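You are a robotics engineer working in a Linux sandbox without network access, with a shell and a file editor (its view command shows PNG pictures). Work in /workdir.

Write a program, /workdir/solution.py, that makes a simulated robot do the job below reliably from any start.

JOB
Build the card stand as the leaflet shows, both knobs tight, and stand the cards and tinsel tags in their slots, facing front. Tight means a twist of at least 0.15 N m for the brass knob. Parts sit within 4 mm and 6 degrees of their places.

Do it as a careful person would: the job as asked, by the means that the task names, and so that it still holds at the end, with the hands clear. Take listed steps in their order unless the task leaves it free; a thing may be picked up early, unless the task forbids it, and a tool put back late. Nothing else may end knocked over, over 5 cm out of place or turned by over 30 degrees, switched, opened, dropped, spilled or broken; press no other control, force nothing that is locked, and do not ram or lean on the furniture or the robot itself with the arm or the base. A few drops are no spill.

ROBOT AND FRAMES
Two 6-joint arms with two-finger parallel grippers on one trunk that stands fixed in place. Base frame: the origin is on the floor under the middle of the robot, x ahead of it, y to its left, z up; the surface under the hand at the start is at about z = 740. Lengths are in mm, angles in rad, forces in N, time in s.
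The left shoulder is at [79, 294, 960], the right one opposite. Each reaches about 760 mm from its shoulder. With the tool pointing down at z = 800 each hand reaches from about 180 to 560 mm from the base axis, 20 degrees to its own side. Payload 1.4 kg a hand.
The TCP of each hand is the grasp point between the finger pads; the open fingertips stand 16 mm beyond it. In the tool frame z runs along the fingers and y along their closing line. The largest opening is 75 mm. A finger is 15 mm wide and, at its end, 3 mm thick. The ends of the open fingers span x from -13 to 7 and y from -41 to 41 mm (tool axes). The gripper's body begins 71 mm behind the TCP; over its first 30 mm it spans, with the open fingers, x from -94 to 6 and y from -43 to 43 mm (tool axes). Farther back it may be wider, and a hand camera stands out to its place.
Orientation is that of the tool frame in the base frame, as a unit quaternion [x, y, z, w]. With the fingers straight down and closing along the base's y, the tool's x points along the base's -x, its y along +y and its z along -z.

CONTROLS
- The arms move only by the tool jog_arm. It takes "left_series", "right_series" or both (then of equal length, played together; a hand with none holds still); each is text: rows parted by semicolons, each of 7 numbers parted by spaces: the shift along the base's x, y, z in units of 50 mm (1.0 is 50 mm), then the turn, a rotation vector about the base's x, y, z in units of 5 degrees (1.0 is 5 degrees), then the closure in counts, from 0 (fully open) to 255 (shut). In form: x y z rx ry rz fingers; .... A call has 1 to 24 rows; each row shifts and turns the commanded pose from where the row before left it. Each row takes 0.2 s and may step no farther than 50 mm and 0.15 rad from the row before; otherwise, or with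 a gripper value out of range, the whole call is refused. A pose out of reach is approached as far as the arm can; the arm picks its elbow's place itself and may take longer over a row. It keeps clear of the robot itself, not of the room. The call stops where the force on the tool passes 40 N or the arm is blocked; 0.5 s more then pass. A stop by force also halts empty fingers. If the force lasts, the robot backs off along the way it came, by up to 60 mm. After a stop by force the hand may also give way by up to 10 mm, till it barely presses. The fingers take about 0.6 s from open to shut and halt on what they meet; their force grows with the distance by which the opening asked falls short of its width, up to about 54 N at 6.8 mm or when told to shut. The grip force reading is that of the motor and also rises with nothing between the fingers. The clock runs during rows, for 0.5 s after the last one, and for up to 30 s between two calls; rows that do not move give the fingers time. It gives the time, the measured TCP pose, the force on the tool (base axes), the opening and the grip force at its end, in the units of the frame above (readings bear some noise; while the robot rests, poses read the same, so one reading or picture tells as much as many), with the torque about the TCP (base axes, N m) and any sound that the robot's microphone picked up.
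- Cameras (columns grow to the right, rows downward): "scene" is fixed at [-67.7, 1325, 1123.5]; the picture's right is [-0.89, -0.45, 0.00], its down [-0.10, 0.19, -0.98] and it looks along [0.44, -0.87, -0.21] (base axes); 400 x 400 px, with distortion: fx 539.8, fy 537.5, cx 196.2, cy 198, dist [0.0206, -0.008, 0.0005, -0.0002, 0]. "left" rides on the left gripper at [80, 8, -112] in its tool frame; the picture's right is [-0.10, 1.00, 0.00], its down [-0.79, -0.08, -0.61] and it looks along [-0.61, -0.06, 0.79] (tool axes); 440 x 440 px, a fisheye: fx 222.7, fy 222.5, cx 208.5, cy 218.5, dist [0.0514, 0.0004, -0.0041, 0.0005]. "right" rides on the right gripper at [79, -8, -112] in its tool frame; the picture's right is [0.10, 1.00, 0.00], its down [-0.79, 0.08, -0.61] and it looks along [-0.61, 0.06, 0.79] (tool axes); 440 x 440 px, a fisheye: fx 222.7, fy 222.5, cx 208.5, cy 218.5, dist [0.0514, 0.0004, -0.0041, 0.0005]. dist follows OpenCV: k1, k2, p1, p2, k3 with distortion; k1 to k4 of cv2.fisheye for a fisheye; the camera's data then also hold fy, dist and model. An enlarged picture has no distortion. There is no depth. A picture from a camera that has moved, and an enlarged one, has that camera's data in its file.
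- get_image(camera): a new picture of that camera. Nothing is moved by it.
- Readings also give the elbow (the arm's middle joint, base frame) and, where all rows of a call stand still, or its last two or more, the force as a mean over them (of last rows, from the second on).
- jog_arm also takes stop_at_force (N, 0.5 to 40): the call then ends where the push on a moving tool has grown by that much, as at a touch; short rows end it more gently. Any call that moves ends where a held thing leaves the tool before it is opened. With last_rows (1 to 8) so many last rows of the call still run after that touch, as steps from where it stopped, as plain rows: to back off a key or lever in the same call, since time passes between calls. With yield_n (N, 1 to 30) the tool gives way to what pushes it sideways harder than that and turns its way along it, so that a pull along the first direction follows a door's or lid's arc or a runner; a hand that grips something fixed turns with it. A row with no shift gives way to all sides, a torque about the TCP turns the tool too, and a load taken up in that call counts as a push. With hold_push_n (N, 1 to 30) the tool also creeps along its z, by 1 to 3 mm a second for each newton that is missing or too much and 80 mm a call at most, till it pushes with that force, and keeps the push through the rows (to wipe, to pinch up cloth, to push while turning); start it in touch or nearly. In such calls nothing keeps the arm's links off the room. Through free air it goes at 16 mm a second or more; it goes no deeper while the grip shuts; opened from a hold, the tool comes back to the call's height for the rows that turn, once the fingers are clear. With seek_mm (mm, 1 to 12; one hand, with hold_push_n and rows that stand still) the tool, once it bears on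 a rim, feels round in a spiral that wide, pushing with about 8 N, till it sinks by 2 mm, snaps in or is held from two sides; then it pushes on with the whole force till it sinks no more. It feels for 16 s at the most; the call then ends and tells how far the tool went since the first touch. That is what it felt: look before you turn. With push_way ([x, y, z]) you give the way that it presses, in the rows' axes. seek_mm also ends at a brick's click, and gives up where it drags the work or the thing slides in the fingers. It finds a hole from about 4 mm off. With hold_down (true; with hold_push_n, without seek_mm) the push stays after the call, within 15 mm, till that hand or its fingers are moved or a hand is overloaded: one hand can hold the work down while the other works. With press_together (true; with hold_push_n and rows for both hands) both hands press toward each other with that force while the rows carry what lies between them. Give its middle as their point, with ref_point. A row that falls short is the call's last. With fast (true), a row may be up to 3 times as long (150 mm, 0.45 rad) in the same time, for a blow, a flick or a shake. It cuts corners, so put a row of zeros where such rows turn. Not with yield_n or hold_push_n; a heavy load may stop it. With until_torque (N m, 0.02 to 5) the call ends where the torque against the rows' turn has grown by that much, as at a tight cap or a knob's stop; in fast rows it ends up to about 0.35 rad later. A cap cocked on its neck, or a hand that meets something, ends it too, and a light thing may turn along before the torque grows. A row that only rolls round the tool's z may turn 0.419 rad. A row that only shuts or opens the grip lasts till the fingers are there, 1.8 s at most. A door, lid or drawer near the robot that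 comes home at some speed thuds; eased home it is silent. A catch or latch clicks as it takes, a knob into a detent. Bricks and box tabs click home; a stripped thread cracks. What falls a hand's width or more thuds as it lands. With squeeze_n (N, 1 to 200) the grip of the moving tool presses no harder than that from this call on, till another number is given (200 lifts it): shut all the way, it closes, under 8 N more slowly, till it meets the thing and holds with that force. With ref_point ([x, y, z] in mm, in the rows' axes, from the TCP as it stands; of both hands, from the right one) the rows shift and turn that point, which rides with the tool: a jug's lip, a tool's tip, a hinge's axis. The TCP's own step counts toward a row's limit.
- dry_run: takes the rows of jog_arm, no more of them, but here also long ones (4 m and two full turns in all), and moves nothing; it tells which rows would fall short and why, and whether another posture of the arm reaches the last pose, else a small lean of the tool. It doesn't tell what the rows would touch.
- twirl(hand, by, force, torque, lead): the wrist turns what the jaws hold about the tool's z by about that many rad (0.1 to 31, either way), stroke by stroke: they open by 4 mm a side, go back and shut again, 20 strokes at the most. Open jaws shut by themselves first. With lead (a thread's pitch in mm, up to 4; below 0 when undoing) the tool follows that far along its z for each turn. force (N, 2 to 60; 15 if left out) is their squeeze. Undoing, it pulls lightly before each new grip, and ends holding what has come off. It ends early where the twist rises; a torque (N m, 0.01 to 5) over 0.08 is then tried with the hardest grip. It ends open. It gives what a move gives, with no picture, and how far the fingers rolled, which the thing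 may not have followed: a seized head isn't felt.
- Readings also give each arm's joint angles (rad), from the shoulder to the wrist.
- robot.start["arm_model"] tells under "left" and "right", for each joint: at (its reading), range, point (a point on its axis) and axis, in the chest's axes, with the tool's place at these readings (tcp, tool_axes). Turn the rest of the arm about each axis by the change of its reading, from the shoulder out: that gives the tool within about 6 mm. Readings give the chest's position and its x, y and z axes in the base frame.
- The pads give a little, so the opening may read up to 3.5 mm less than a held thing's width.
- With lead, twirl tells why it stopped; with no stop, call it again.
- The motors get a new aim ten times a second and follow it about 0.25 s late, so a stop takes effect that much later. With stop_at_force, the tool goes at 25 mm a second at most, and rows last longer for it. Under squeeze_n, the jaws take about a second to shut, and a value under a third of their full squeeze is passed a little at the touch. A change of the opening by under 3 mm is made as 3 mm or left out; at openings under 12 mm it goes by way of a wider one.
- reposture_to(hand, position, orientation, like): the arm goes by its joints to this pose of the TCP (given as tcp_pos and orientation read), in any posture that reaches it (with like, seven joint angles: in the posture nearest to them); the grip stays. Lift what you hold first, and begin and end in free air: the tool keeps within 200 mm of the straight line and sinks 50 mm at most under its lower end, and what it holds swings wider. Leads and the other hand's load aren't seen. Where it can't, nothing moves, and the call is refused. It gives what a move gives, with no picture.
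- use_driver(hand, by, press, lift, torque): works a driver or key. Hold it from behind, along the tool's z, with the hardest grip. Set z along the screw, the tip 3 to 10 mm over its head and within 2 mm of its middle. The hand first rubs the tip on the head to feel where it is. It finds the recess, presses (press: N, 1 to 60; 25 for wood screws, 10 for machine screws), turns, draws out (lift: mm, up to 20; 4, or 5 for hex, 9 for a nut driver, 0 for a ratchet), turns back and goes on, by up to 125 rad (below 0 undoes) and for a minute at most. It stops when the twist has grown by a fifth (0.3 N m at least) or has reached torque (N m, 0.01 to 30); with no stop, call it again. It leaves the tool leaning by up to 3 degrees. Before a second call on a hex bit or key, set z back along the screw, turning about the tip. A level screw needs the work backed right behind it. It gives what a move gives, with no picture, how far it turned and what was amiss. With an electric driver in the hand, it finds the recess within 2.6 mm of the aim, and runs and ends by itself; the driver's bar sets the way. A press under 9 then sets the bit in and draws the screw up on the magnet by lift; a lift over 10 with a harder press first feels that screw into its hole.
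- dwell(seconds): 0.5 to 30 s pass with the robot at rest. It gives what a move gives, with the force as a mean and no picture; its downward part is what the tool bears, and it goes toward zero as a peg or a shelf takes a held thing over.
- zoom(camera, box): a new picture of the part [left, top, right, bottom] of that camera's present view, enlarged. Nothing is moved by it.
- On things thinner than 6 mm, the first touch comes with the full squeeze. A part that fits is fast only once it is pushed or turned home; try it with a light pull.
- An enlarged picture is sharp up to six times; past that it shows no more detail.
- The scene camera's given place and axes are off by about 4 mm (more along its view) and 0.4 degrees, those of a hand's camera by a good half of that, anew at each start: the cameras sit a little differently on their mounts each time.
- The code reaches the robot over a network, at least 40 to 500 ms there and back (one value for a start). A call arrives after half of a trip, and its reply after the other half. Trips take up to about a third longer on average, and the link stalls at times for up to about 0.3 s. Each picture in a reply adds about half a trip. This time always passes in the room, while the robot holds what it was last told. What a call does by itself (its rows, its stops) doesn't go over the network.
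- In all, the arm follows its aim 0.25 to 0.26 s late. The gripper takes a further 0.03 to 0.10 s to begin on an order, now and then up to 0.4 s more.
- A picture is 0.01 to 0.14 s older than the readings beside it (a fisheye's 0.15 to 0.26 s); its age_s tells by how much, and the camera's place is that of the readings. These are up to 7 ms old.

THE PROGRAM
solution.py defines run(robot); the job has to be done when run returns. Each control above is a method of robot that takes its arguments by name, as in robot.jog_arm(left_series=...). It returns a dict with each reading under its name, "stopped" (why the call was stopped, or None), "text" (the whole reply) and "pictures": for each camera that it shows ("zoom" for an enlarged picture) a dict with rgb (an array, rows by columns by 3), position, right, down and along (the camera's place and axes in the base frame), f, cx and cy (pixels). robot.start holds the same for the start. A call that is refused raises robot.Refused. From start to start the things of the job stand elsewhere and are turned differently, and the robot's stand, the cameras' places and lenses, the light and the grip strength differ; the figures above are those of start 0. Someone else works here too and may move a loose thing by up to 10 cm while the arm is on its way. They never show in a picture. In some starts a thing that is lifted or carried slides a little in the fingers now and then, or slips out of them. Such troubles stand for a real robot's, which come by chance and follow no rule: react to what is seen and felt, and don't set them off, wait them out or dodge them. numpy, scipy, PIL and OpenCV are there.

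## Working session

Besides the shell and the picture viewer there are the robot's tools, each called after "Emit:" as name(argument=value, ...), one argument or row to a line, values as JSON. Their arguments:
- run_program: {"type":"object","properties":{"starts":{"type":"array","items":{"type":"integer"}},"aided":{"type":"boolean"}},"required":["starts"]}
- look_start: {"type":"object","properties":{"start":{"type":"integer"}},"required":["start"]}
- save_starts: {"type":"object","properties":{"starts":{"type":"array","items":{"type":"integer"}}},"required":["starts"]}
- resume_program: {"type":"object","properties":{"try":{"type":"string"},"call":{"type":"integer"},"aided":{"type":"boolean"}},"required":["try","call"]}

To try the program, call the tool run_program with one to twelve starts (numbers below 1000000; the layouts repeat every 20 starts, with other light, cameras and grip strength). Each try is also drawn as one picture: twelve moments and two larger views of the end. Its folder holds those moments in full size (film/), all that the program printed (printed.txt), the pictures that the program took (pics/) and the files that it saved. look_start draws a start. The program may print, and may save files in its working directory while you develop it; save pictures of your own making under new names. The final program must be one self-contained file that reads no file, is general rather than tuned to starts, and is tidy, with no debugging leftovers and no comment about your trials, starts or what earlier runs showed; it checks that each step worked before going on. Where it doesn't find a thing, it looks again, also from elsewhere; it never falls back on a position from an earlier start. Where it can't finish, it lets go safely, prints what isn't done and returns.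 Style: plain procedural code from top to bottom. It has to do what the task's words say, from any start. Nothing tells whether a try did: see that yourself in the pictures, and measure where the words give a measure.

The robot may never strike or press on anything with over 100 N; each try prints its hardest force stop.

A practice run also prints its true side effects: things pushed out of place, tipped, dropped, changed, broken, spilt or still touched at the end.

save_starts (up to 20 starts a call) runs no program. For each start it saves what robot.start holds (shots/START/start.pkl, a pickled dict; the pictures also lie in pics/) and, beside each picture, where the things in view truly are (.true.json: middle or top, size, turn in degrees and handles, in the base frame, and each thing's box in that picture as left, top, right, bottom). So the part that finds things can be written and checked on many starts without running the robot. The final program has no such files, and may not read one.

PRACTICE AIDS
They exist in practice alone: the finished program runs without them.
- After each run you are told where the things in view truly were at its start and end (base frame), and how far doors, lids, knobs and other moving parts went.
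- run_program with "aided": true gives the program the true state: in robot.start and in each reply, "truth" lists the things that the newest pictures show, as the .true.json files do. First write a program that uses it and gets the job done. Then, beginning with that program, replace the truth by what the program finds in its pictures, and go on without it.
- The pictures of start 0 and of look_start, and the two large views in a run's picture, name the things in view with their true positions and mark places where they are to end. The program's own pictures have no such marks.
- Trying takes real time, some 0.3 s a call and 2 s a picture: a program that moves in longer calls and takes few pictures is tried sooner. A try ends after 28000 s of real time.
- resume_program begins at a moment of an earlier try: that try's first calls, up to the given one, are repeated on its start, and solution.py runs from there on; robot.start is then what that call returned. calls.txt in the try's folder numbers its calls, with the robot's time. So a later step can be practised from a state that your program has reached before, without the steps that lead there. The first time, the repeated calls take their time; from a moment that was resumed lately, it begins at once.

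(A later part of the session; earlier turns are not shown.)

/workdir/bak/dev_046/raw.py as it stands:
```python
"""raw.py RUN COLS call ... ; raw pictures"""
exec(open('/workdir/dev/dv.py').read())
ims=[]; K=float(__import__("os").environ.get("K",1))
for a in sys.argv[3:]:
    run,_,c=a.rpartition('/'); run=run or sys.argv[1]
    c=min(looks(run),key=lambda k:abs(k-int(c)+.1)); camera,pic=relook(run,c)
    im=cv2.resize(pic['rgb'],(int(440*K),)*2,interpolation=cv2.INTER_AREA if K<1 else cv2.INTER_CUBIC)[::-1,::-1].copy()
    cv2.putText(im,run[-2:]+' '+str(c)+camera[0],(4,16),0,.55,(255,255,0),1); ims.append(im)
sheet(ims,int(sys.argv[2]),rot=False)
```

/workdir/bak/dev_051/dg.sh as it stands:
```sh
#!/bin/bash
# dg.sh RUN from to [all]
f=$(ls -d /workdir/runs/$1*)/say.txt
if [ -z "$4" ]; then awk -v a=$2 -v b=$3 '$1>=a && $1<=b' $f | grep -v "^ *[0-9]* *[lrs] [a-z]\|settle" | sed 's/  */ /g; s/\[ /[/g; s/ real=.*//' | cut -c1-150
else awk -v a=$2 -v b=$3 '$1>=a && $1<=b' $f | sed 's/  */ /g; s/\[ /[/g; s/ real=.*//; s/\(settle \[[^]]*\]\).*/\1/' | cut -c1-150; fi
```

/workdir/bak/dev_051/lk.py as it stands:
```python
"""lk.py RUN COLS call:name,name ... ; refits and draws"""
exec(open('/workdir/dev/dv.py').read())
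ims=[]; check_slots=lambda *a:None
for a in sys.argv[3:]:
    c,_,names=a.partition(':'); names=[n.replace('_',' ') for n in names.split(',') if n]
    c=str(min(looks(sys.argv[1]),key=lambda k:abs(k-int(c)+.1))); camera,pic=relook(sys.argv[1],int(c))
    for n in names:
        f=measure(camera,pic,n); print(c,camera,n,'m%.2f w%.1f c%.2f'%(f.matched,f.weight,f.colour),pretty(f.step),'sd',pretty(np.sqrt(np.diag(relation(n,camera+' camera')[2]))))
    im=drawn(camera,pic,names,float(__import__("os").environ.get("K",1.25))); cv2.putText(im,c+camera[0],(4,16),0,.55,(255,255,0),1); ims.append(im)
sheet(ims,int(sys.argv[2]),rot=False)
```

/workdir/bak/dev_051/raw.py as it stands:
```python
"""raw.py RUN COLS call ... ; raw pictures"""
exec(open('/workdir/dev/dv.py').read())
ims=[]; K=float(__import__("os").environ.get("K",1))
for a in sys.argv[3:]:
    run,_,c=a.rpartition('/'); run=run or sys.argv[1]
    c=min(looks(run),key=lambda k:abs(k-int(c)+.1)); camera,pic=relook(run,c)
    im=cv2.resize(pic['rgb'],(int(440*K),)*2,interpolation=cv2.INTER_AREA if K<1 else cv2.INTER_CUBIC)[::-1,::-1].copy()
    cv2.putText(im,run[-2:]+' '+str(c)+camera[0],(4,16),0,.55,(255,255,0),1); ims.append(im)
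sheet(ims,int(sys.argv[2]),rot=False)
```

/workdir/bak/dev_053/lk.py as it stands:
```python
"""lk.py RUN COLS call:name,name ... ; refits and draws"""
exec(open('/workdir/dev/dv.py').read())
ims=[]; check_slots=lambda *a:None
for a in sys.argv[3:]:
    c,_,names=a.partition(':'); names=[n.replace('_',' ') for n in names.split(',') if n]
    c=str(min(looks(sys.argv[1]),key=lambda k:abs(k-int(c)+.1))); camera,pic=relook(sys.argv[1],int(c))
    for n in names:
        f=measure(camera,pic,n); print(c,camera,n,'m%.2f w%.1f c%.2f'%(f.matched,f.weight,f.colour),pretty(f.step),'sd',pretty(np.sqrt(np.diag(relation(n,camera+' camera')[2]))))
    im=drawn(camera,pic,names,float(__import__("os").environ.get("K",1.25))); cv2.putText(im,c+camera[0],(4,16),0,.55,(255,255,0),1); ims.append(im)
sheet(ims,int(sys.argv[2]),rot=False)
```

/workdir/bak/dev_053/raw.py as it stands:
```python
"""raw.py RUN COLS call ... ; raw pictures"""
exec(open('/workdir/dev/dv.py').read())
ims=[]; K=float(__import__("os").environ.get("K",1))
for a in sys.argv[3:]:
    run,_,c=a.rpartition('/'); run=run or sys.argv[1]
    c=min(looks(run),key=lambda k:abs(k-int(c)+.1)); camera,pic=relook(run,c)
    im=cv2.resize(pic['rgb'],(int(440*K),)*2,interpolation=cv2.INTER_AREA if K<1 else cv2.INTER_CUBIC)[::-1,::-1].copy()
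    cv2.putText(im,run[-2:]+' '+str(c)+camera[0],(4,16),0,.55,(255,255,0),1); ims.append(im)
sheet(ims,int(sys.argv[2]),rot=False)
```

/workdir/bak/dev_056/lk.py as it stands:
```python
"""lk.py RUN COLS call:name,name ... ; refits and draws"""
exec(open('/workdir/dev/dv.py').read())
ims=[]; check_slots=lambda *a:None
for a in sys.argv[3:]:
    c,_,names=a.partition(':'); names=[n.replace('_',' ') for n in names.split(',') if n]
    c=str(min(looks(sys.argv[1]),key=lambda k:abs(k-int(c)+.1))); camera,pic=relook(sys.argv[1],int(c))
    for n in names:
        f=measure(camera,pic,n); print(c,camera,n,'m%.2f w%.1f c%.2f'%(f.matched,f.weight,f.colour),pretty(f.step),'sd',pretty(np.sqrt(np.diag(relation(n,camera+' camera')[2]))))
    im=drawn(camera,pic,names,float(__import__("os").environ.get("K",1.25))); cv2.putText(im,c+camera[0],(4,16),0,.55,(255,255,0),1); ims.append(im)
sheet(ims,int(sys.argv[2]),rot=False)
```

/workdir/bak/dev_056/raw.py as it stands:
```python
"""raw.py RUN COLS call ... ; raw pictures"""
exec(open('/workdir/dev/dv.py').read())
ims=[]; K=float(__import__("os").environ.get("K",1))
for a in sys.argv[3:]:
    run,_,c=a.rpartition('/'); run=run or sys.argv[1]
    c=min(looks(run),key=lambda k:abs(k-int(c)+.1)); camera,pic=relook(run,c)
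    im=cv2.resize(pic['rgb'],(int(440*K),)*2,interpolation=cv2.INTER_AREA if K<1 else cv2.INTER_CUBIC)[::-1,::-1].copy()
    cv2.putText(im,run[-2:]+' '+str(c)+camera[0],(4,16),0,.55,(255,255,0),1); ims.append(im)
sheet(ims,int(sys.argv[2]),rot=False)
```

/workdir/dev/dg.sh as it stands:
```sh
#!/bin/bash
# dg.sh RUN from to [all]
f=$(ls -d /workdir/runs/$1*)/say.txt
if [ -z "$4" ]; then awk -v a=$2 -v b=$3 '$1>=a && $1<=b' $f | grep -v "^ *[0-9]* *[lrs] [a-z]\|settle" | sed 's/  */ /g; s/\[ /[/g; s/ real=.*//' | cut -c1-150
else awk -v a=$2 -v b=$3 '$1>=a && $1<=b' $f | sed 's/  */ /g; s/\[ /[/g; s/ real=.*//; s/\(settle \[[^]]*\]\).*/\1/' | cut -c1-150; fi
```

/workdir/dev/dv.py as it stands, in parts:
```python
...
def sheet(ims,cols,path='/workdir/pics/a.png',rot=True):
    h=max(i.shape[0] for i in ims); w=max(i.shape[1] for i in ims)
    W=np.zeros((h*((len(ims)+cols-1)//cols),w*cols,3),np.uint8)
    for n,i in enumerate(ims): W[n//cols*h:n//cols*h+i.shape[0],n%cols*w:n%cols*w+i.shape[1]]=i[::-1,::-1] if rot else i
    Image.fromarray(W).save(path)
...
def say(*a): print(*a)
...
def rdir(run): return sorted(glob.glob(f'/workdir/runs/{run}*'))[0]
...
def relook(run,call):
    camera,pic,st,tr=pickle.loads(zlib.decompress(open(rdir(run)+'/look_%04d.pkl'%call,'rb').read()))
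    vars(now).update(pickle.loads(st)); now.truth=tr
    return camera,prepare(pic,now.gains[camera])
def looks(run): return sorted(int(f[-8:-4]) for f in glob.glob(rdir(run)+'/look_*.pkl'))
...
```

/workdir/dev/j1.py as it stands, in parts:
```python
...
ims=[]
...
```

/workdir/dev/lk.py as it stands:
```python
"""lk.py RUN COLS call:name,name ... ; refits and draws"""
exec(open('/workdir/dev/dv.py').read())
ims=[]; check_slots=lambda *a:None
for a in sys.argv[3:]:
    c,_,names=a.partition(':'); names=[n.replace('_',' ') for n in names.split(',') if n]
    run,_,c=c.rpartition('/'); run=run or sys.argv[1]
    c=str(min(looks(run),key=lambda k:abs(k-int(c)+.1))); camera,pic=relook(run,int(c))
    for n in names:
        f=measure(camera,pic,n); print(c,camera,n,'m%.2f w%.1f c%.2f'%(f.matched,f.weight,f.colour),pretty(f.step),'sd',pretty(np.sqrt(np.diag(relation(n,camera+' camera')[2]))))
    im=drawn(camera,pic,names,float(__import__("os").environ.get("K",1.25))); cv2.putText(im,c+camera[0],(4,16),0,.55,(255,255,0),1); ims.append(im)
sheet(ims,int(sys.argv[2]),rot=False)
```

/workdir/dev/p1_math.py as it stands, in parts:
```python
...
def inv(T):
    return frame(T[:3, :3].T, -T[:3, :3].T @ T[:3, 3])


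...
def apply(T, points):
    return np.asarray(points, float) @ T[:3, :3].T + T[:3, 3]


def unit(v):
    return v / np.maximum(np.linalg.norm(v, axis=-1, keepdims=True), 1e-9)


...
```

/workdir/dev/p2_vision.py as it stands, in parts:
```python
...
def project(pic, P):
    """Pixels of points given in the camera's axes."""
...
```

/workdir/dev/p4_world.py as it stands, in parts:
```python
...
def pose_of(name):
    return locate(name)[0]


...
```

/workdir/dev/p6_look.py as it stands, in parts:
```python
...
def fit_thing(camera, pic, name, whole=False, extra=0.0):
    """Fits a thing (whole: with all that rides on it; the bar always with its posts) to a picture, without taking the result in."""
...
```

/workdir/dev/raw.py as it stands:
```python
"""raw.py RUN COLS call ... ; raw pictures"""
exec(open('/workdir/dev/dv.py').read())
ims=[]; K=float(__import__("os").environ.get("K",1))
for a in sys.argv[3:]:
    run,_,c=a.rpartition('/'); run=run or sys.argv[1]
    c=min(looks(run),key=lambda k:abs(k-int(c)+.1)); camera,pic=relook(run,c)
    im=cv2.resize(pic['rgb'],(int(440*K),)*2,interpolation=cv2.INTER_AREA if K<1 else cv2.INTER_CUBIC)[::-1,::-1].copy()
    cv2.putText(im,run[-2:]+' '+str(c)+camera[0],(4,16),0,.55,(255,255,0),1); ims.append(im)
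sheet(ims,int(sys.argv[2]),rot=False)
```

View /workdir/pics/a.png

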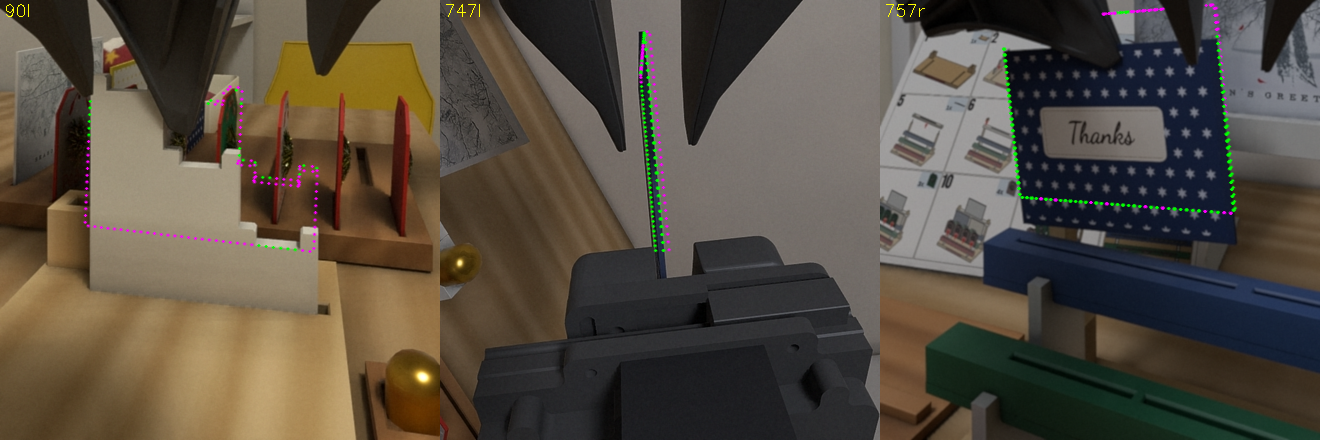

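```bash
cd /workdir/dev; ./dg.sh 058_start139 680 736 all | grep -v settle | head -60;  K=1 python3 lk.py 058_start139 3 "695:blue rail,navy card" "696:blue rail,navy card" "707:blue rail,navy card" "722:blue rail,navy card" "728:blue rail,navy card" "732:blue rail,navy card" >/dev/null
```

```text
 680 glide [2.8 -1.2 35.0 | -0.2 -0.3 0.0] [-58.2 -57.6] [-2.0, 0.1, -1.5]
 680 hand_over right
 684 r navy card m0.92 w26.9 c0.31 [-0.1 0.2 0.7 | -0.1 -0.0 0.1] 
 685 l navy card m0.73 w22.1 c0.58 [1.7 -0.2 0.3 | -0.0 0.1 -0.1] 
 685 close_on left navy card pad [0. 56. 94.] z [0. -0.7 -0.7]
 691 == insert left navy card t=1567
 695 l blue rail m0.99 w20.0 c0.61 [1.2 -1.1 1.2 | -0.2 -0.3 0.2] 
 695 l navy card m0.24 w18.4 c0.45 [1.2 -0.1 -0.1 | -0.1 -0.1 1.1] BAD
 696 r blue rail m0.89 w31.5 c0.78 [0.5 1.1 0.5 | 0.3 -0.1 -0.1] 
 696 r navy card m0.77 w35.3 c0.64 [-2.1 5.1 -2.8 | 4.0 0.8 -0.2] 
 696 doubt 1.10321340890242
 698 r blue rail m0.81 w37.3 c0.64 [0.9 -1.1 -0.7 | -0.2 0.2 -0.3] 
 698 r navy card m0.69 w29.9 c0.50 [1.4 -0.3 -2.0 | 0.4 0.6 0.7] 
 698 doubt 0.7109398447002891
 700 l blue rail m0.94 w33.7 c0.82 [-1.0 -0.7 0.9 | -0.2 -0.5 -0.1] 
 700 l navy card m0.36 w21.2 c0.37 [-0.2 -0.2 0.2 | -0.0 -0.2 -0.1] BAD
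 701 r blue rail m0.84 w34.1 c0.74 [-0.1 -0.1 0.1 | 0.1 0.2 0.1] 
 701 r navy card m0.78 w27.2 c0.51 [1.4 1.6 -10.4 | 0.6 -0.8 0.3] 
 703 glide [1.2 65.3 7.2 | -4.1 -0.3 -0.1] [17.2 7.2] [-0.2, 0.2, 0.7]
 704 glide [4.5 75.0 5.2 | 0.6 -0.6 0.0] [3.7 5.2] [0.9, 0.8, -0.3]
 705 glide [5.3 -1.5 5.6 | -0.9 -1.0 0.1] [6.7 4.6] [2.9, 1.4, 4.3]
 706 l blue rail m0.93 w45.4 c0.84 [-0.4 -0.2 0.3 | -0.1 -0.1 -0.0] 
 706 l navy card m0.57 w17.7 c0.61 [0.5 0.8 1.0 | -0.9 0.4 0.0] 
 707 r blue rail m0.86 w43.2 c0.74 [-0.2 -0.2 -0.1 | -0.2 0.1 0.1] 
 707 r navy card m0.82 w25.0 c0.48 [-0.3 -0.4 -1.4 | 0.9 -0.5 0.1] 
 707 seated? navy card [5.9 -1.2 4.9 | -0.7 -1.0 0.2] [5.8 4.1]
 708 glide [2.8 -2.2 28.1 | -0.4 -0.2 -0.4] [28.6 27.6] [-0.4, -0.3, -1.5]
 710 l blue rail m0.80 w33.0 c0.83 [-0.4 -0.2 0.3 | -0.1 -0.1 -0.0] 
 710 l navy card m0.15 w20.6 c0.52 [0.1 0.2 0.1 | 0.0 0.0 0.0] BAD
 711 r blue rail m0.91 w38.4 c0.78 [-0.1 0.2 0.1 | -0.0 0.1 0.0] 
 711 r navy card m0.69 w26.8 c0.51 [-0.1 -0.3 0.6 | -0.3 -0.1 -0.0] 
 712 glide [0.7 65.3 6.9 | -4.3 -0.2 -0.1] [17.4 6.9] [0.0, 1.1, 1.3]
 713 glide [4.9 75.1 5.0 | 0.5 -0.9 0.0] [3.9 5. ] [0.2, 0.7, -1.9]
 714 glide [3.9 -3.2 5.6 | -1.0 -0.8 0.0] [6.9 4.4] [1.7, 2.3, 3.8]
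 715 l blue rail m0.93 w44.6 c0.81 [-0.2 -0.1 0.1 | -0.0 -0.2 0.0] 
 715 l navy card m0.20 w17.6 c0.45 [-0.0 1.8 -1.2 | 1.0 -0.1 0.1] BAD
 716 r blue rail m0.81 w43.6 c0.73 [-0.0 -0.1 -0.1 | -0.2 0.1 0.0] 
 716 r navy card m0.80 w25.0 c0.48 [0.1 1.2 -0.8 | 0.7 -0.3 0.0] 
 716 seated? navy card [4.2 -1.8 4.7 | -0.3 -0.8 0.0] [5. 4.4]
 717 glide [2.5 -1.7 25.9 | -0.3 -0.3 -0.0] [26.2 25.5] [0.4, -0.2, -3.1]
 719 l blue rail m0.93 w38.4 c0.77 [-0.3 -0.3 0.6 | -0.2 -0.2 -0.0] 
 719 l navy card m0.30 w20.2 c0.44 [-0.2 -0.8 -0.1 | -0.2 0.0 -0.0] BAD
 720 r blue rail m0.94 w43.6 c0.77 [-0.1 -0.1 0.1 | 0.1 0.1 0.0] 
 720 r navy card m0.74 w29.7 c0.51 [0.5 3.7 -9.9 | 0.1 -0.3 0.1] 
 724 glide [-0.6 64.1 5.6 | -4.2 0.1 -0.1] [15.9 5.6] [1.0, 0.3, 1.5]
 725 glide [3.4 74.8 4.6 | 0.8 -0.5 0.0] [2.6 4.6] [-0.1, -0.2, -1.5]
 726 glide [-2.4 0.4 -2.2 | 0.4 0.5 -0.1] [-2.7 -1.7] [-0.8, 0.1, 1.4]
 727 l blue rail m0.80 w32.2 c0.79 [0.1 -0.2 0.4 | -0.1 0.1 0.1] 
 727 l navy card m0.10 w16.4 c0.44 [-0.1 -1.0 0.1 | -0.1 -0.0 -0.0] BAD
 728 r blue rail m0.80 w31.9 c0.66 [-0.1 0.0 0.1 | 0.0 0.1 -0.0] 
 728 r navy card m0.70 w24.0 c0.46 [-0.0 0.5 -2.5 | 1.0 -0.2 0.1] 
 728 seated? navy card [-2.4 1.5 -4.9 | 1.6 0.3 -0.1] [-6.8 -2.9]
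 732 r blue rail m0.79 w31.6 c0.76 [-0.3 0.1 -0.0 | 0.0 -0.0 0.0] 
 732 r navy card m0.18 w31.4 c0.24 [0.6 -0.9 0.1 | 1.3 3.6 0.4] BAD
 734 r blue rail m1.00 w23.0 c0.90 [-0.0 -0.6 -0.8 | 0.3 0.1 -0.3] 
 734 r navy card m0.55 w33.0 c0.07 [0.3 -5.6 -0.9 | -1.6 9.3 -0.7] BAD
 736 r blue rail m0.70 w21.4 c0.91 [0.9 -0.4 -0.0 | 0.1 -0.0 -0.2] 
 736 r navy card m0.38 w35.7 c0.09 [0.4 1.2 3.2 | -1.7 -0.7 -0.6] BAD
 736 TROUBLE navy card the navy card does not sit right
 736 refind base
```

View /workdir/pics/a.png

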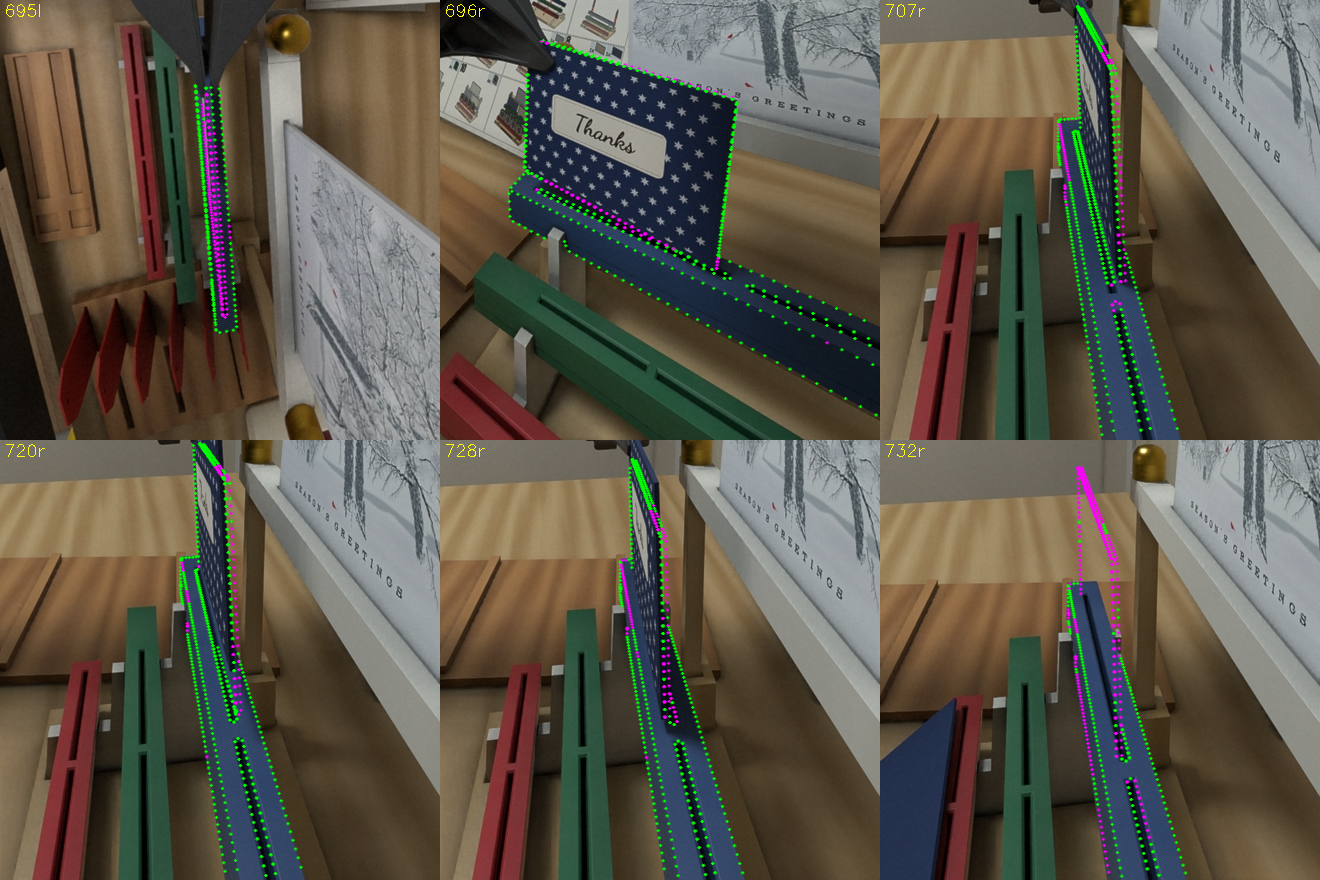

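```bash
cd /workdir/dev; cat p3_models.py; sed -n 1,175p p2_vision.py
```

```text
# ---------------------------------------------------------------- the parts
# A part's model has x through its thickness, y along its length and z up from its foot.

WOOD, PINE, TRAY, DARK, WHITE = (160, 128, 85), (230, 200, 125), (178, 130, 78), (70, 55, 35), (235, 232, 195)
RED, GREEN, BLUE, BRASS, BLACK = (155, 55, 48), (70, 128, 80), (59, 78, 108), (130, 90, 22), (55, 55, 48)
CARD_THICK = 2.3


def slot_marks(top, length, middles, colour):
    return [box(around(0, 3.4), around(y, length), (top, top + 0.05), colour, "mark") for y in middles]


def base_model():
    pieces = [box((-85, 85), (-170, 170), (0, 22), PINE), box((-85.05, -85), (-70, 70), (4, 18), (210, 90, 75), "mark")]
    for s in (-1, 1):
        pieces += [box(around(65, 32), around(s * 148, 32), (22, 56), PINE),
                   box(around(65, 14.8), around(s * 148, 14.8), (56, 56.05), DARK, "mark"),
                   box((-78.8, 42.2), around(s * 118, 10.2), (22, 22.05), DARK, "mark")]
    return make_model(pieces)


def side_model():
    pieces, blocks = [], []
    for y, top in ((40, 40), (0, 78), (-40, 116)):
        pieces += [box((-4.5, 4.5), (y - 20, y + 20), (0, top - 8), WHITE)]
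        pieces += [box((-4.5, 4.5), (y + s * 11.4, y + s * 20), (top - 8, top), WHITE) for s in (-1, 1)]
        blocks += [box((-4.5, 4.5), (y - 20, y + 20), (0, top), WHITE)]
    return make_model(pieces, blocks)


def rail_model(colour, length, middles):
    pieces = [box((-11, 11), (-165, 165), (6, 26), colour)]
    pieces += [box((-11, 11), ys, (0, 6), colour) for ys in ((-165, -123), (-113, 113), (123, 165))]
    return make_model(pieces + slot_marks(26, length, middles, np.multiply(colour, 0.45)),
                      [box((-11, 11), (-165, 165), (0, 26), colour)])


def bar_model():
    holes = [prism(disc(4.3, 8, y), 2, ends, (110, 110, 95), "mark") for y in (-148, 148) for ends in ((20, 20.05), (-0.05, 0))]
    return make_model([box((-11, 11), (-165, 165), (0, 20), WHITE)] + slot_marks(20, 179, [0], (110, 110, 95)) + holes)


def post_model():
    return make_model([box((-7, 7), (-7, 7), (0, 170), (250, 210, 135)), prism(disc(3, 8), 2, (170, 197.5), (90, 70, 35), "shiny")])


def knob_model():
    rings = ((12.4, 0), (12.4, 16), (10.2, 20.3), (5.3, 23.3))
    return make_model([hull([(x, y, z) for r, z in rings for x, y in disc(r, 16)], BRASS, "shiny")],
                      [box((-12.5, 12.5), (-12.5, 12.5), (0, 24), BRASS)])


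def card_model(width, height, colour, face=None, border=0):
    card, front = box(around(0, CARD_THICK), around(0, width), (0, height), colour), -CARD_THICK / 2
    marks = [box((front - 0.05, front), around(0, width - 2 * border), (border, height - border), face, "mark")] if face else []
    return make_model([card] + marks, [card])


def tag_model(colour):
    outline = [(s * y, z) for s in (-1, 1) for y, z in ((35.2, 0), (35.2, 83), (20, 99))]
    face = [(s * y, z) for s in (-1, 1) for y, z in ((33.6, 1.5), (33.6, 82.3), (19.3, 97.5))]
    front = -CARD_THICK / 2
    card, tinsel = prism(outline, 0, (front, -front), (205, 52, 34)), box((-9, front), (-18, 18), (32, 72), (125, 115, 45), "rough")
    return make_model([card, prism(face, 0, (front - 0.05, front), colour, "mark"), tinsel], [card, tinsel])


@lru_cache(maxsize=None)
def hand_model(opening):
    pieces = [box((-97, 8), (-43, 43), (-89, -68), BLACK, "rough"), box((-75, -14), (-31, 31), (-150, -89), BLACK, "rough"),
              box((-14, 75), (-12, 12), (-133, -117), BLACK, "rough"), box((75, 104), (-21, 21), (-140, -117), BLACK, "rough")]
    sections = ((16, -7, 3), (-15, -33, 7), (-52, -90, 23), (-68, -97, 23))
    for s in (-1, 1):
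        for pair in zip(sections, sections[1:]):
            pieces.append(hull([(x, s * (opening / 2 + y), z) for z, back, thick in pair
                                for x in (back, 7.5) for y in (0, thick)], BLACK, "rough"))
    return make_model(pieces, pieces[:3] + [box((72, 104), (-21, 21), (-140, -105), BLACK)] + pieces[4:])


WRIST = make_model([box((-42, 42), (-38, 38), (-36, 105), BLACK, "rough")])
FOREARM_LINK = make_model([box((-100, -20), (-40, 40), (-40, 200), WHITE, "rough"),
                           box((-90, 36), (-42, 42), (200, 281), BLACK, "rough")])
UPPER_LINK = make_model([box((-45, 45), (-50, 50), (-45, 305), WHITE, "rough")])
TABLE = make_model([box((-3000, 3000), (-3000, 3000), (TABLE_Z - 300, TABLE_Z), WOOD, "rough")])
TRUNK = make_model([box((-200, 165), (-410, 410), (772, 864), BLACK, "rough"), box((-200, 100), (-70, 70), (864, 1600), BLACK, "rough")]
                   + [box((15, 105), around(y, 90), (864, 950), BLACK, "rough") for y in (-300, 300)])
LEAFLET = make_model([hull([(x, y, z) for y in (30, 560) for x, z in ((145, 0), (230, 320), (400, 0), (400, 320))], WHITE)])
TUB = make_model([box((160, 420), (-340, -108), (0, 120), WHITE)])
RACK = make_model([box((-35, 305), (-82, 168), (0, 20), TRAY)]
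                  + [box(around(x, 10.2), around(0, 121), (20, 20.05), DARK, "mark") for x in (0, 80)])
POST_TRAY = make_model([box((-41, 41), (-162, 106), (0, 9), TRAY)])

HOLDERS = ("base", "rack", "post tray")
BEAMS = ("red rail", "green rail", "blue rail", "bar")
MODELS = {"base": base_model(), "side": side_model(), "post": post_model(), "bar": bar_model(), "knob": knob_model(),
          "red rail": rail_model(RED, 73, (-118.5, -39.5, 39.5, 118.5)), "green rail": rail_model(GREEN, 73, (-79, 0, 79)),
          "blue rail": rail_model(BLUE, 141, (-75, 75)), "winter card": card_model(178, 127, (245, 250, 220)),
          "navy card": card_model(140, 108, (200, 190, 160), (60, 68, 90)), "yellow card": card_model(140, 108, (165, 140, 45), (235, 215, 170), 3.8),
          "green tag": tag_model((38, 125, 58)), "white tag": tag_model((215, 180, 145)),
          "rack": RACK, "post tray": POST_TRAY}


# ---------------------------------------------------------------- models made of convex solids

def hull(points, colour, kind="solid"):
    """A convex piece. A "mark" is no obstacle, a "shiny" one shows only its outline, a "rough" one no edge."""
    points = np.array(points, float)
    h = ConvexHull(points)
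    planes = h.equations[np.unique(h.equations.round(5) + 0.0, axis=0, return_index=True)[1]]
    edges = [points[np.delete(simplex, k)] for i, simplex in enumerate(h.simplices)
             for k, j in enumerate(h.neighbors[i]) if i < j and h.equations[i, :3] @ h.equations[j, :3] < 0.999]
    return dict(points=points, planes=planes, edges=[] if kind == "rough" else edges, colour=colour, kind=kind)


def box(xs, ys, zs, colour, kind="solid"):
    return hull([(x, y, z) for x in xs for y in ys for z in zs], colour, kind)


def prism(outline, axis, ends, colour, kind="solid"):
    return hull([np.insert(np.array(p, float), axis, end) for p in outline for end in ends], colour, kind)


def around(middle, size):
    return middle - size / 2, middle + size / 2


def disc(radius, corners, y=0.0):
    return [(radius * np.cos(a), y + radius * np.sin(a)) for a in np.arange(corners) * 2 * np.pi / corners]


def make_model(pieces, blocks=None):
    """Pieces to be seen, and six-sided blocks to keep clear of (the pieces' own, if none are given)."""
    most = max(len(p["planes"]) for p in pieces)
    points = np.vstack([p["points"] for p in pieces])
    blocks = [p if len(p["points"]) == 8 else box(*zip(p["points"].min(0), p["points"].max(0)), 0)
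              for p in blocks or pieces if p["kind"] != "mark"]
    return dict(planes=np.array([p["planes"][np.arange(most) % len(p["planes"])] for p in pieces]),
                colours=np.array([p["colour"] for p in pieces], float),
                shade=np.array([0.0 if p["kind"] == "shiny" else 0.33 for p in pieces]),
                edges=np.array([e for p in pieces for e in p["edges"]]).reshape(-1, 2, 3),
                middles=np.array([p["points"].mean(0) + np.ptp(p["points"], axis=0) * t for p in pieces for t in (-0.3, 0, 0.3)]),
                low=points.min(0), high=points.max(0),
                blocks=np.array([np.vstack([b["planes"], np.insert(b["points"], 3, 1, 1)]) for b in blocks]))


def cast(scene, rays, up):
    """What rays from the camera meet in a scene of (model, pose): depth, shaded colour, index."""
    depth, colour, index = np.full(len(rays), 1e5), np.zeros((len(rays), 3)), np.full(len(rays), -1)
    for i, (model, C) in enumerate(scene):
        origin, d = inv(C)[:3, 3], rays @ C[:3, :3] + 1e-12
        a, b = (model["low"] - origin) / d, (model["high"] - origin) / d
        near, far = np.minimum(a, b).max(1), np.maximum(a, b).min(1)
        k = np.flatnonzero((near <= far) & (far > 0) & (near < depth))
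        if not len(k):
            continue
        normals = model["planes"][..., :3]
        slope = (d[k] @ normals.reshape(-1, 3).T).reshape(len(k), *normals.shape[:2]) + 3e-11
        t = -(normals @ origin + model["planes"][..., 3]) / slope
        entry = np.where(slope < 0, t, -1e9)
        first = entry.max(2)
        first[(first > np.where(slope > 0, t, 1e9).min(2)) | (first < 0)] = 1e6
        solid, row = first.argmin(1), np.arange(len(k))
        hit = first[row, solid] < depth[k]
        rise = normals[solid, entry[row, solid].argmax(1)] @ (up @ C[:3, :3])
        shaded = model["colours"][solid] * (1 + model["shade"][solid] * (rise - 1))[:, None]
        depth[k[hit]], colour[k[hit]], index[k[hit]] = first[row, solid][hit], shaded[hit], i
    return depth, colour, index


# ---------------------------------------------------------------- pictures

def prepare(picture, gain=1.0):
    """Adds the balanced, smoothed image and the camera's pose as it is read."""
    axes = np.array([picture["right"], picture["down"], picture["along"]], float).T
    u, _, vt = np.linalg.svd(axes)
    return dict(picture, image=cv2.GaussianBlur((picture["rgb"] * gain).astype(np.float32), (0, 0), 0.6),
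                pose=frame(u @ vt, picture["position"]))


def project(pic, P):
    """Pixels of points given in the camera's axes."""
    x, y, z = P[..., 0], P[..., 1], P[..., 2]
    k = pic.get("dist")
    if pic.get("model") == "fisheye":
        r = np.maximum(np.hypot(x, y), 1e-9)
        t = np.minimum(np.arctan2(r, z), 1.7)
        s = t * (1 + k[0] * t ** 2 + k[1] * t ** 4 + k[2] * t ** 6 + k[3] * t ** 8) / r
    else:
        s = 1 / np.maximum(z, 1e-3)
        if k is not None:
            r2 = np.minimum((x * x + y * y) * s * s, 0.6)
            s = s * (1 + k[0] * r2 + k[1] * r2 ** 2)
    return np.stack([pic["cx"] - 0.5 + pic["f"] * x * s, pic["cy"] - 0.5 + pic.get("fy", pic["f"]) * y * s], -1)


def in_picture(pic, uv, margin=3):
    size = pic["image"].shape[0]
    inside = (uv.min(-1) > margin) & (uv.max(-1) < size - 1 - margin)
    if pic.get("model") == "fisheye":
        inside &= np.hypot(uv[..., 0] - pic["cx"], uv[..., 1] - pic["cy"]) < 232 - margin
    return inside


def sample(pic, uv):
    flat = uv.reshape(-1, uv.shape[-2], 2).astype(np.float32)
    values = cv2.remap(pic["image"], flat[..., 0], flat[..., 1], cv2.INTER_LINEAR, borderMode=cv2.BORDER_REPLICATE)
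    return values.reshape(*uv.shape[:-1], 3)


# ---------------------------------------------------------------- fitting a model's edges to pictures

def edge_points(pic, scene, group, up, spacing=7):
    """Points on the visible edges of the group's models: how each moves across its edge in the picture
    with a step of the group's first model, the colours on its two sides, and whether these are unsure."""
    C = scene[group[0]][1]
    edges = np.concatenate([apply(inv(C) @ scene[i][1], scene[i][0]["edges"]) for i in group])
    start, span = edges[:, 0], edges[:, 1] - edges[:, 0]
    gap = max(1.5, spacing * max(np.linalg.norm(apply(C, start), axis=1).min(), 120) / pic["f"])
    counts = np.maximum(1, np.round(np.linalg.norm(span, axis=1) / gap)).astype(int)
    edge = np.repeat(np.arange(len(counts)), counts)
    part = (np.arange(len(edge)) - np.repeat(np.cumsum(counts) - counts, counts) + 0.5) / counts[edge]
    local = start[edge] + span[edge] * part[:, None]
    P, way = apply(C, local), unit(span[edge]) @ C[:3, :3].T
    uv = project(pic, P)
    along = project(pic, P + way) - uv
    extent = np.linalg.norm(along, axis=1) * np.linalg.norm(span[edge], axis=1)
    keep = np.flatnonzero(in_picture(pic, uv) & (P[:, 2] > 10) & (extent > 3.5))
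    keep = keep[cast(scene, unit(P[keep]), up)[0] > np.linalg.norm(P[keep], axis=1) - 0.4]
    rays, aside = unit(P[keep]), unit(np.cross(P[keep], way[keep]))
    (depth_minus, minus, hit_minus), (depth_plus, plus, hit_plus) = [cast(scene, unit(rays + s * aside / pic["f"]), up) for s in (-0.5, 0.5)]
    contrast = np.linalg.norm(plus - minus, axis=1) / (np.linalg.norm(plus + minus, axis=1) + 1)
    pale = np.all([side.min(1) > 0.81 * side.max(1) for side in (plus, minus)], axis=0)      # a shadow can turn their contrast round
    unsure = (hit_minus != hit_plus) & ((contrast < 0.06 + 0.2 * pale) | (np.abs(depth_plus - depth_minus) > 220))
    good = ((contrast > 0.04) | unsure) & (np.isin(hit_minus, group) | np.isin(hit_plus, group))
    keep, aside = keep[good], aside[good]
    if len(keep) < 3:
        return None
    P, uv, along = P[keep], uv[keep], unit(along[keep])
    normal = along[:, ::-1] * (-1, 1)
    slope = np.stack([((project(pic, P + 0.1 * e) - uv) * normal).sum(1) / 0.1 for e in np.eye(3)], 1)
    sign = np.sign((slope * aside).sum(1))[:, None]
    slope = slope * sign @ C[:3, :3]
    return dict(J=np.hstack([slope, np.cross(local[keep], slope)]), uv=uv, along=along, normal=normal * sign,
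                extent=extent[keep], plus=plus[good], minus=minus[good], unsure=unsure[good], local=local[keep],
                share=0.5 / np.sqrt(np.bincount(edge[keep])[edge[keep]]))


def edge_samples(pic, scene, group, up, cov):
    """The edge points, each with the strongest edges of the right colours that the picture shows across it."""
    found = edge_points(pic, scene, group, up)
    if not found:
        return None
    J, uv, along, normal, extent, plus, minus = (found[k] for k in "J uv along normal extent plus minus".split())
    reach = int(np.clip(3 * np.sqrt(np.percentile((J @ cov * J).sum(1), 90)) + 4, 6, 70))
    line = uv[:, None] + normal[:, None] * np.arange(-reach, reach + 1)[:, None]
    width = np.minimum(extent / 4, 2.5)[:, None, None] * along[:, None]
    rgb = sum(sample(pic, line + s * width) for s in (-1, -0.5, 0, 0.5, 1)) / 5
    shading = 0.12 * (plus[:, :, None] * plus[:, None] + minus[:, :, None] * minus[:, None])
    noise = (0.004 * (plus + minus).sum(1) ** 2 / 3 + 20)[:, None, None] * np.eye(3)
    weights = unit(np.linalg.solve(shading + noise, (plus - minus)[..., None])[..., 0])
    change = np.gradient(rgb, axis=1)
    response = np.where(found["unsure"][:, None], np.linalg.norm(change, axis=2), (change * weights[:, None]).sum(2))
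    level = gaussian_filter1d(np.linalg.norm(rgb, axis=2), 3, axis=1) + 40
    strength = np.clip((response / level - 0.006) / 0.05, 0, None)
    left, right = np.roll(response, 1, 1), np.roll(response, -1, 1)
    peak = (response > left) & (response >= right) & in_picture(pic, line, 1)
    peak[:, [0, -1]] = False
    strength = np.where(peak, strength / (1 + strength), 0)
    offset = np.arange(-reach, reach + 1) + (right - left) / np.maximum(2 * (2 * response - left - right), 1e-6) * peak
    best = np.argsort(-strength, axis=1)[:, :8]
    return dict(found, offset=np.take_along_axis(offset, best, 1), strength=np.take_along_axis(strength, best, 1))


def edge_match(found, moved, sigma):
    """How well each sample, moved by so many pixels, lies on an edge, and where that edge is."""
```

```bash
cd /workdir/dev; cat > rect.py <<'E'
"""rectified faces of a card, from the looks in which it shows best"""
exec(open('/workdir/dev/dv.py').read())
name=sys.argv[1]; ims=[]
for run in sys.argv[2:]:
    lines=[l.split() for l in open(rdir(run)+'/say.txt') if name in l and ' m0.' in l+' ' or name in l and ' m1.' in l]
    best=sorted([(float(l[4][1:])*float(' '.join(l[5:7]).split('c')[0][1:]),int(l[0])) for l in lines if l[4][0]=='m' and float(l[4][1:])>0.85],reverse=True)[:8]
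    cand=[]
    for _,c in best:
        if c not in looks(run): continue
        camera,pic=relook(run,c); f=fit_thing(camera,pic,name); C=inv(pose_of(camera+' camera'))@f.pose
        cand.append((unit(inv(C)[:3,3])[0],c,C,pic))
    _,c,C,pic=min(cand,key=lambda t:t[0])
    y,z=np.meshgrid(np.arange(80,-80,-.5),np.arange(120,-10,-.5))
    uv=project(pic,apply(C,np.stack([0*y-1.2,y,z],-1))).astype(np.float32)
    im=cv2.remap(pic['rgb'],uv[...,0],uv[...,1],cv2.INTER_LINEAR); ims.append(im)
    if 'navy' in name:
        g=cv2.morphologyEx(im.sum(2).astype(np.float32),cv2.MORPH_OPEN,np.ones((15,15)))
        row=g[118:140].mean(0); col=g[:,80:240].mean(1); d=np.gradient(row); e=np.gradient(col)
        print(run,c,'y',y[0,30+d[30:100].argmax()],y[0,220+d[220:290].argmin()],'z',z[50+e[50:130].argmax(),0],z[130+e[130:210].argmin(),0], np.median(pic['image'][tuple(uv[120:140,80:100].astype(int).T[::-1])].reshape(-1,3),0))
sheet(ims,4,rot=False)
E
python3 rect.py "navy card" 058_start135 058_start136 058_start137 058_start138 058_start140 058_start141 058_start143 058_start134
```

```text
058_start135 818 y 47.0 -35.5 z 72.0 41.5 [215.47 206.12 175.55]
058_start136 1241 y 47.5 -35.5 z 73.0 42.0 [226.32 207.1  180.41]
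058_start137 798 y 47.5 -35.5 z 73.0 42.5 [288.03 289.66 239.26]
058_start138 764 y 47.5 -35.0 z 72.5 42.0 [186.96 164.47 122.19]
058_start140 801 y 47.5 -35.0 z 73.0 42.5 [218.46 214.5  167.22]
058_start141 782 y 47.5 -34.5 z 72.5 41.5 [222.42 213.91 180.18]
058_start143 746 y 47.5 -34.5 z 73.0 42.5 [188.7  168.39 128.74]
058_start134 758 y 47.5 -35.0 z 73.0 42.5 [231.35 228.34 191.72]
```

View /workdir/pics/a.png

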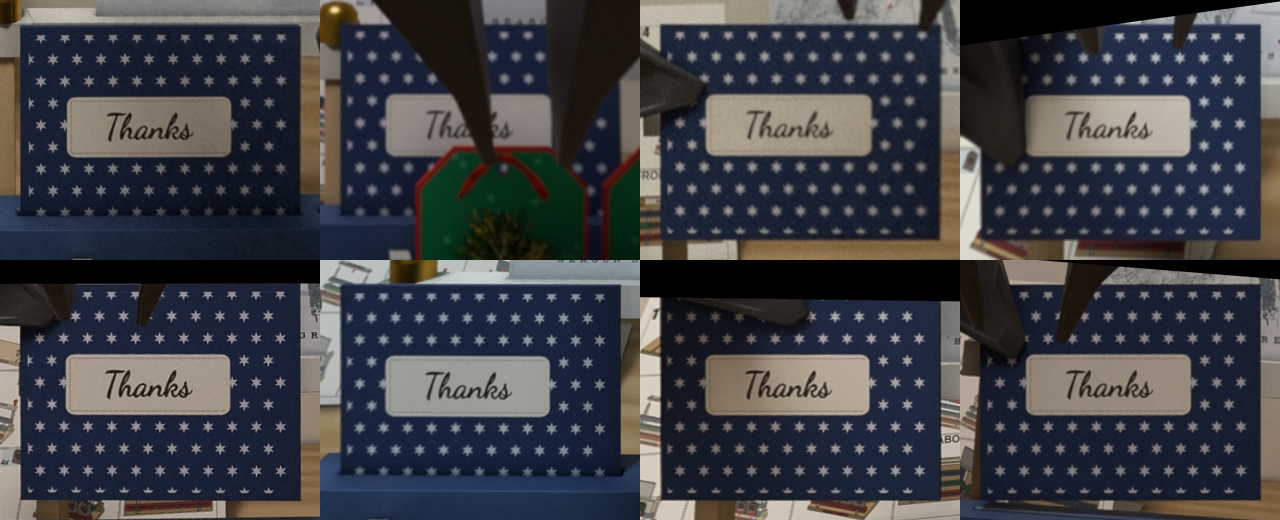

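```bash
cd /workdir/dev; K=1 python3 raw.py 058_start139 3 674 684 685 700 707 734; grep -h "navy card" ../runs/058_start13[4-8]/say.txt | grep " m[01]\." | awk '{print $2,$5,$NF=="BAD"?"BAD":""}' | tr '\n' ';' | cut -c1-900
```

```text
r m0.51 ;r m0.56 ;l m0.83 ;l m0.59 ;r m0.82 ;r m0.80 ;l m0.75 ;r m0.96 ;l m0.49 ;r m0.97 ;r m0.97 ;l m0.90 ;l m0.96 ;r m0.89 BAD;r m0.75 ;l m0.73 ;l m0.73 ;r m0.63 ;l m0.79 ;r m0.60 ;l m0.97 ;l m0.96 ;l m0.83 ;r m0.82 ;r m0.94 ;l m0.79 ;l m0.37 BAD;r m0.96 ;r m0.81 ;l m0.33 BAD;r m0.74 ;l m0.51 ;r m0.78 ;l m0.09 BAD;r m0.70 ;r m0.77 ;l m1.00 ;r m0.41 BAD;r m0.86 ;r m0.47 ;r m0.64 ;l m0.71 ;l m0.55 ;r m0.97 ;r m0.76 ;l m0.51 ;r m0.76 ;l m0.67 ;r m0.67 ;r m0.78 ;r m0.72 ;r m0.55 ;r m0.47 ;l m0.82 ;l m0.46 ;r m0.95 ;r m0.93 ;l m0.49 ;r m0.73 ;l m0.14 BAD;r m0.84 ;r m0.85 ;l m0.84 ;
```

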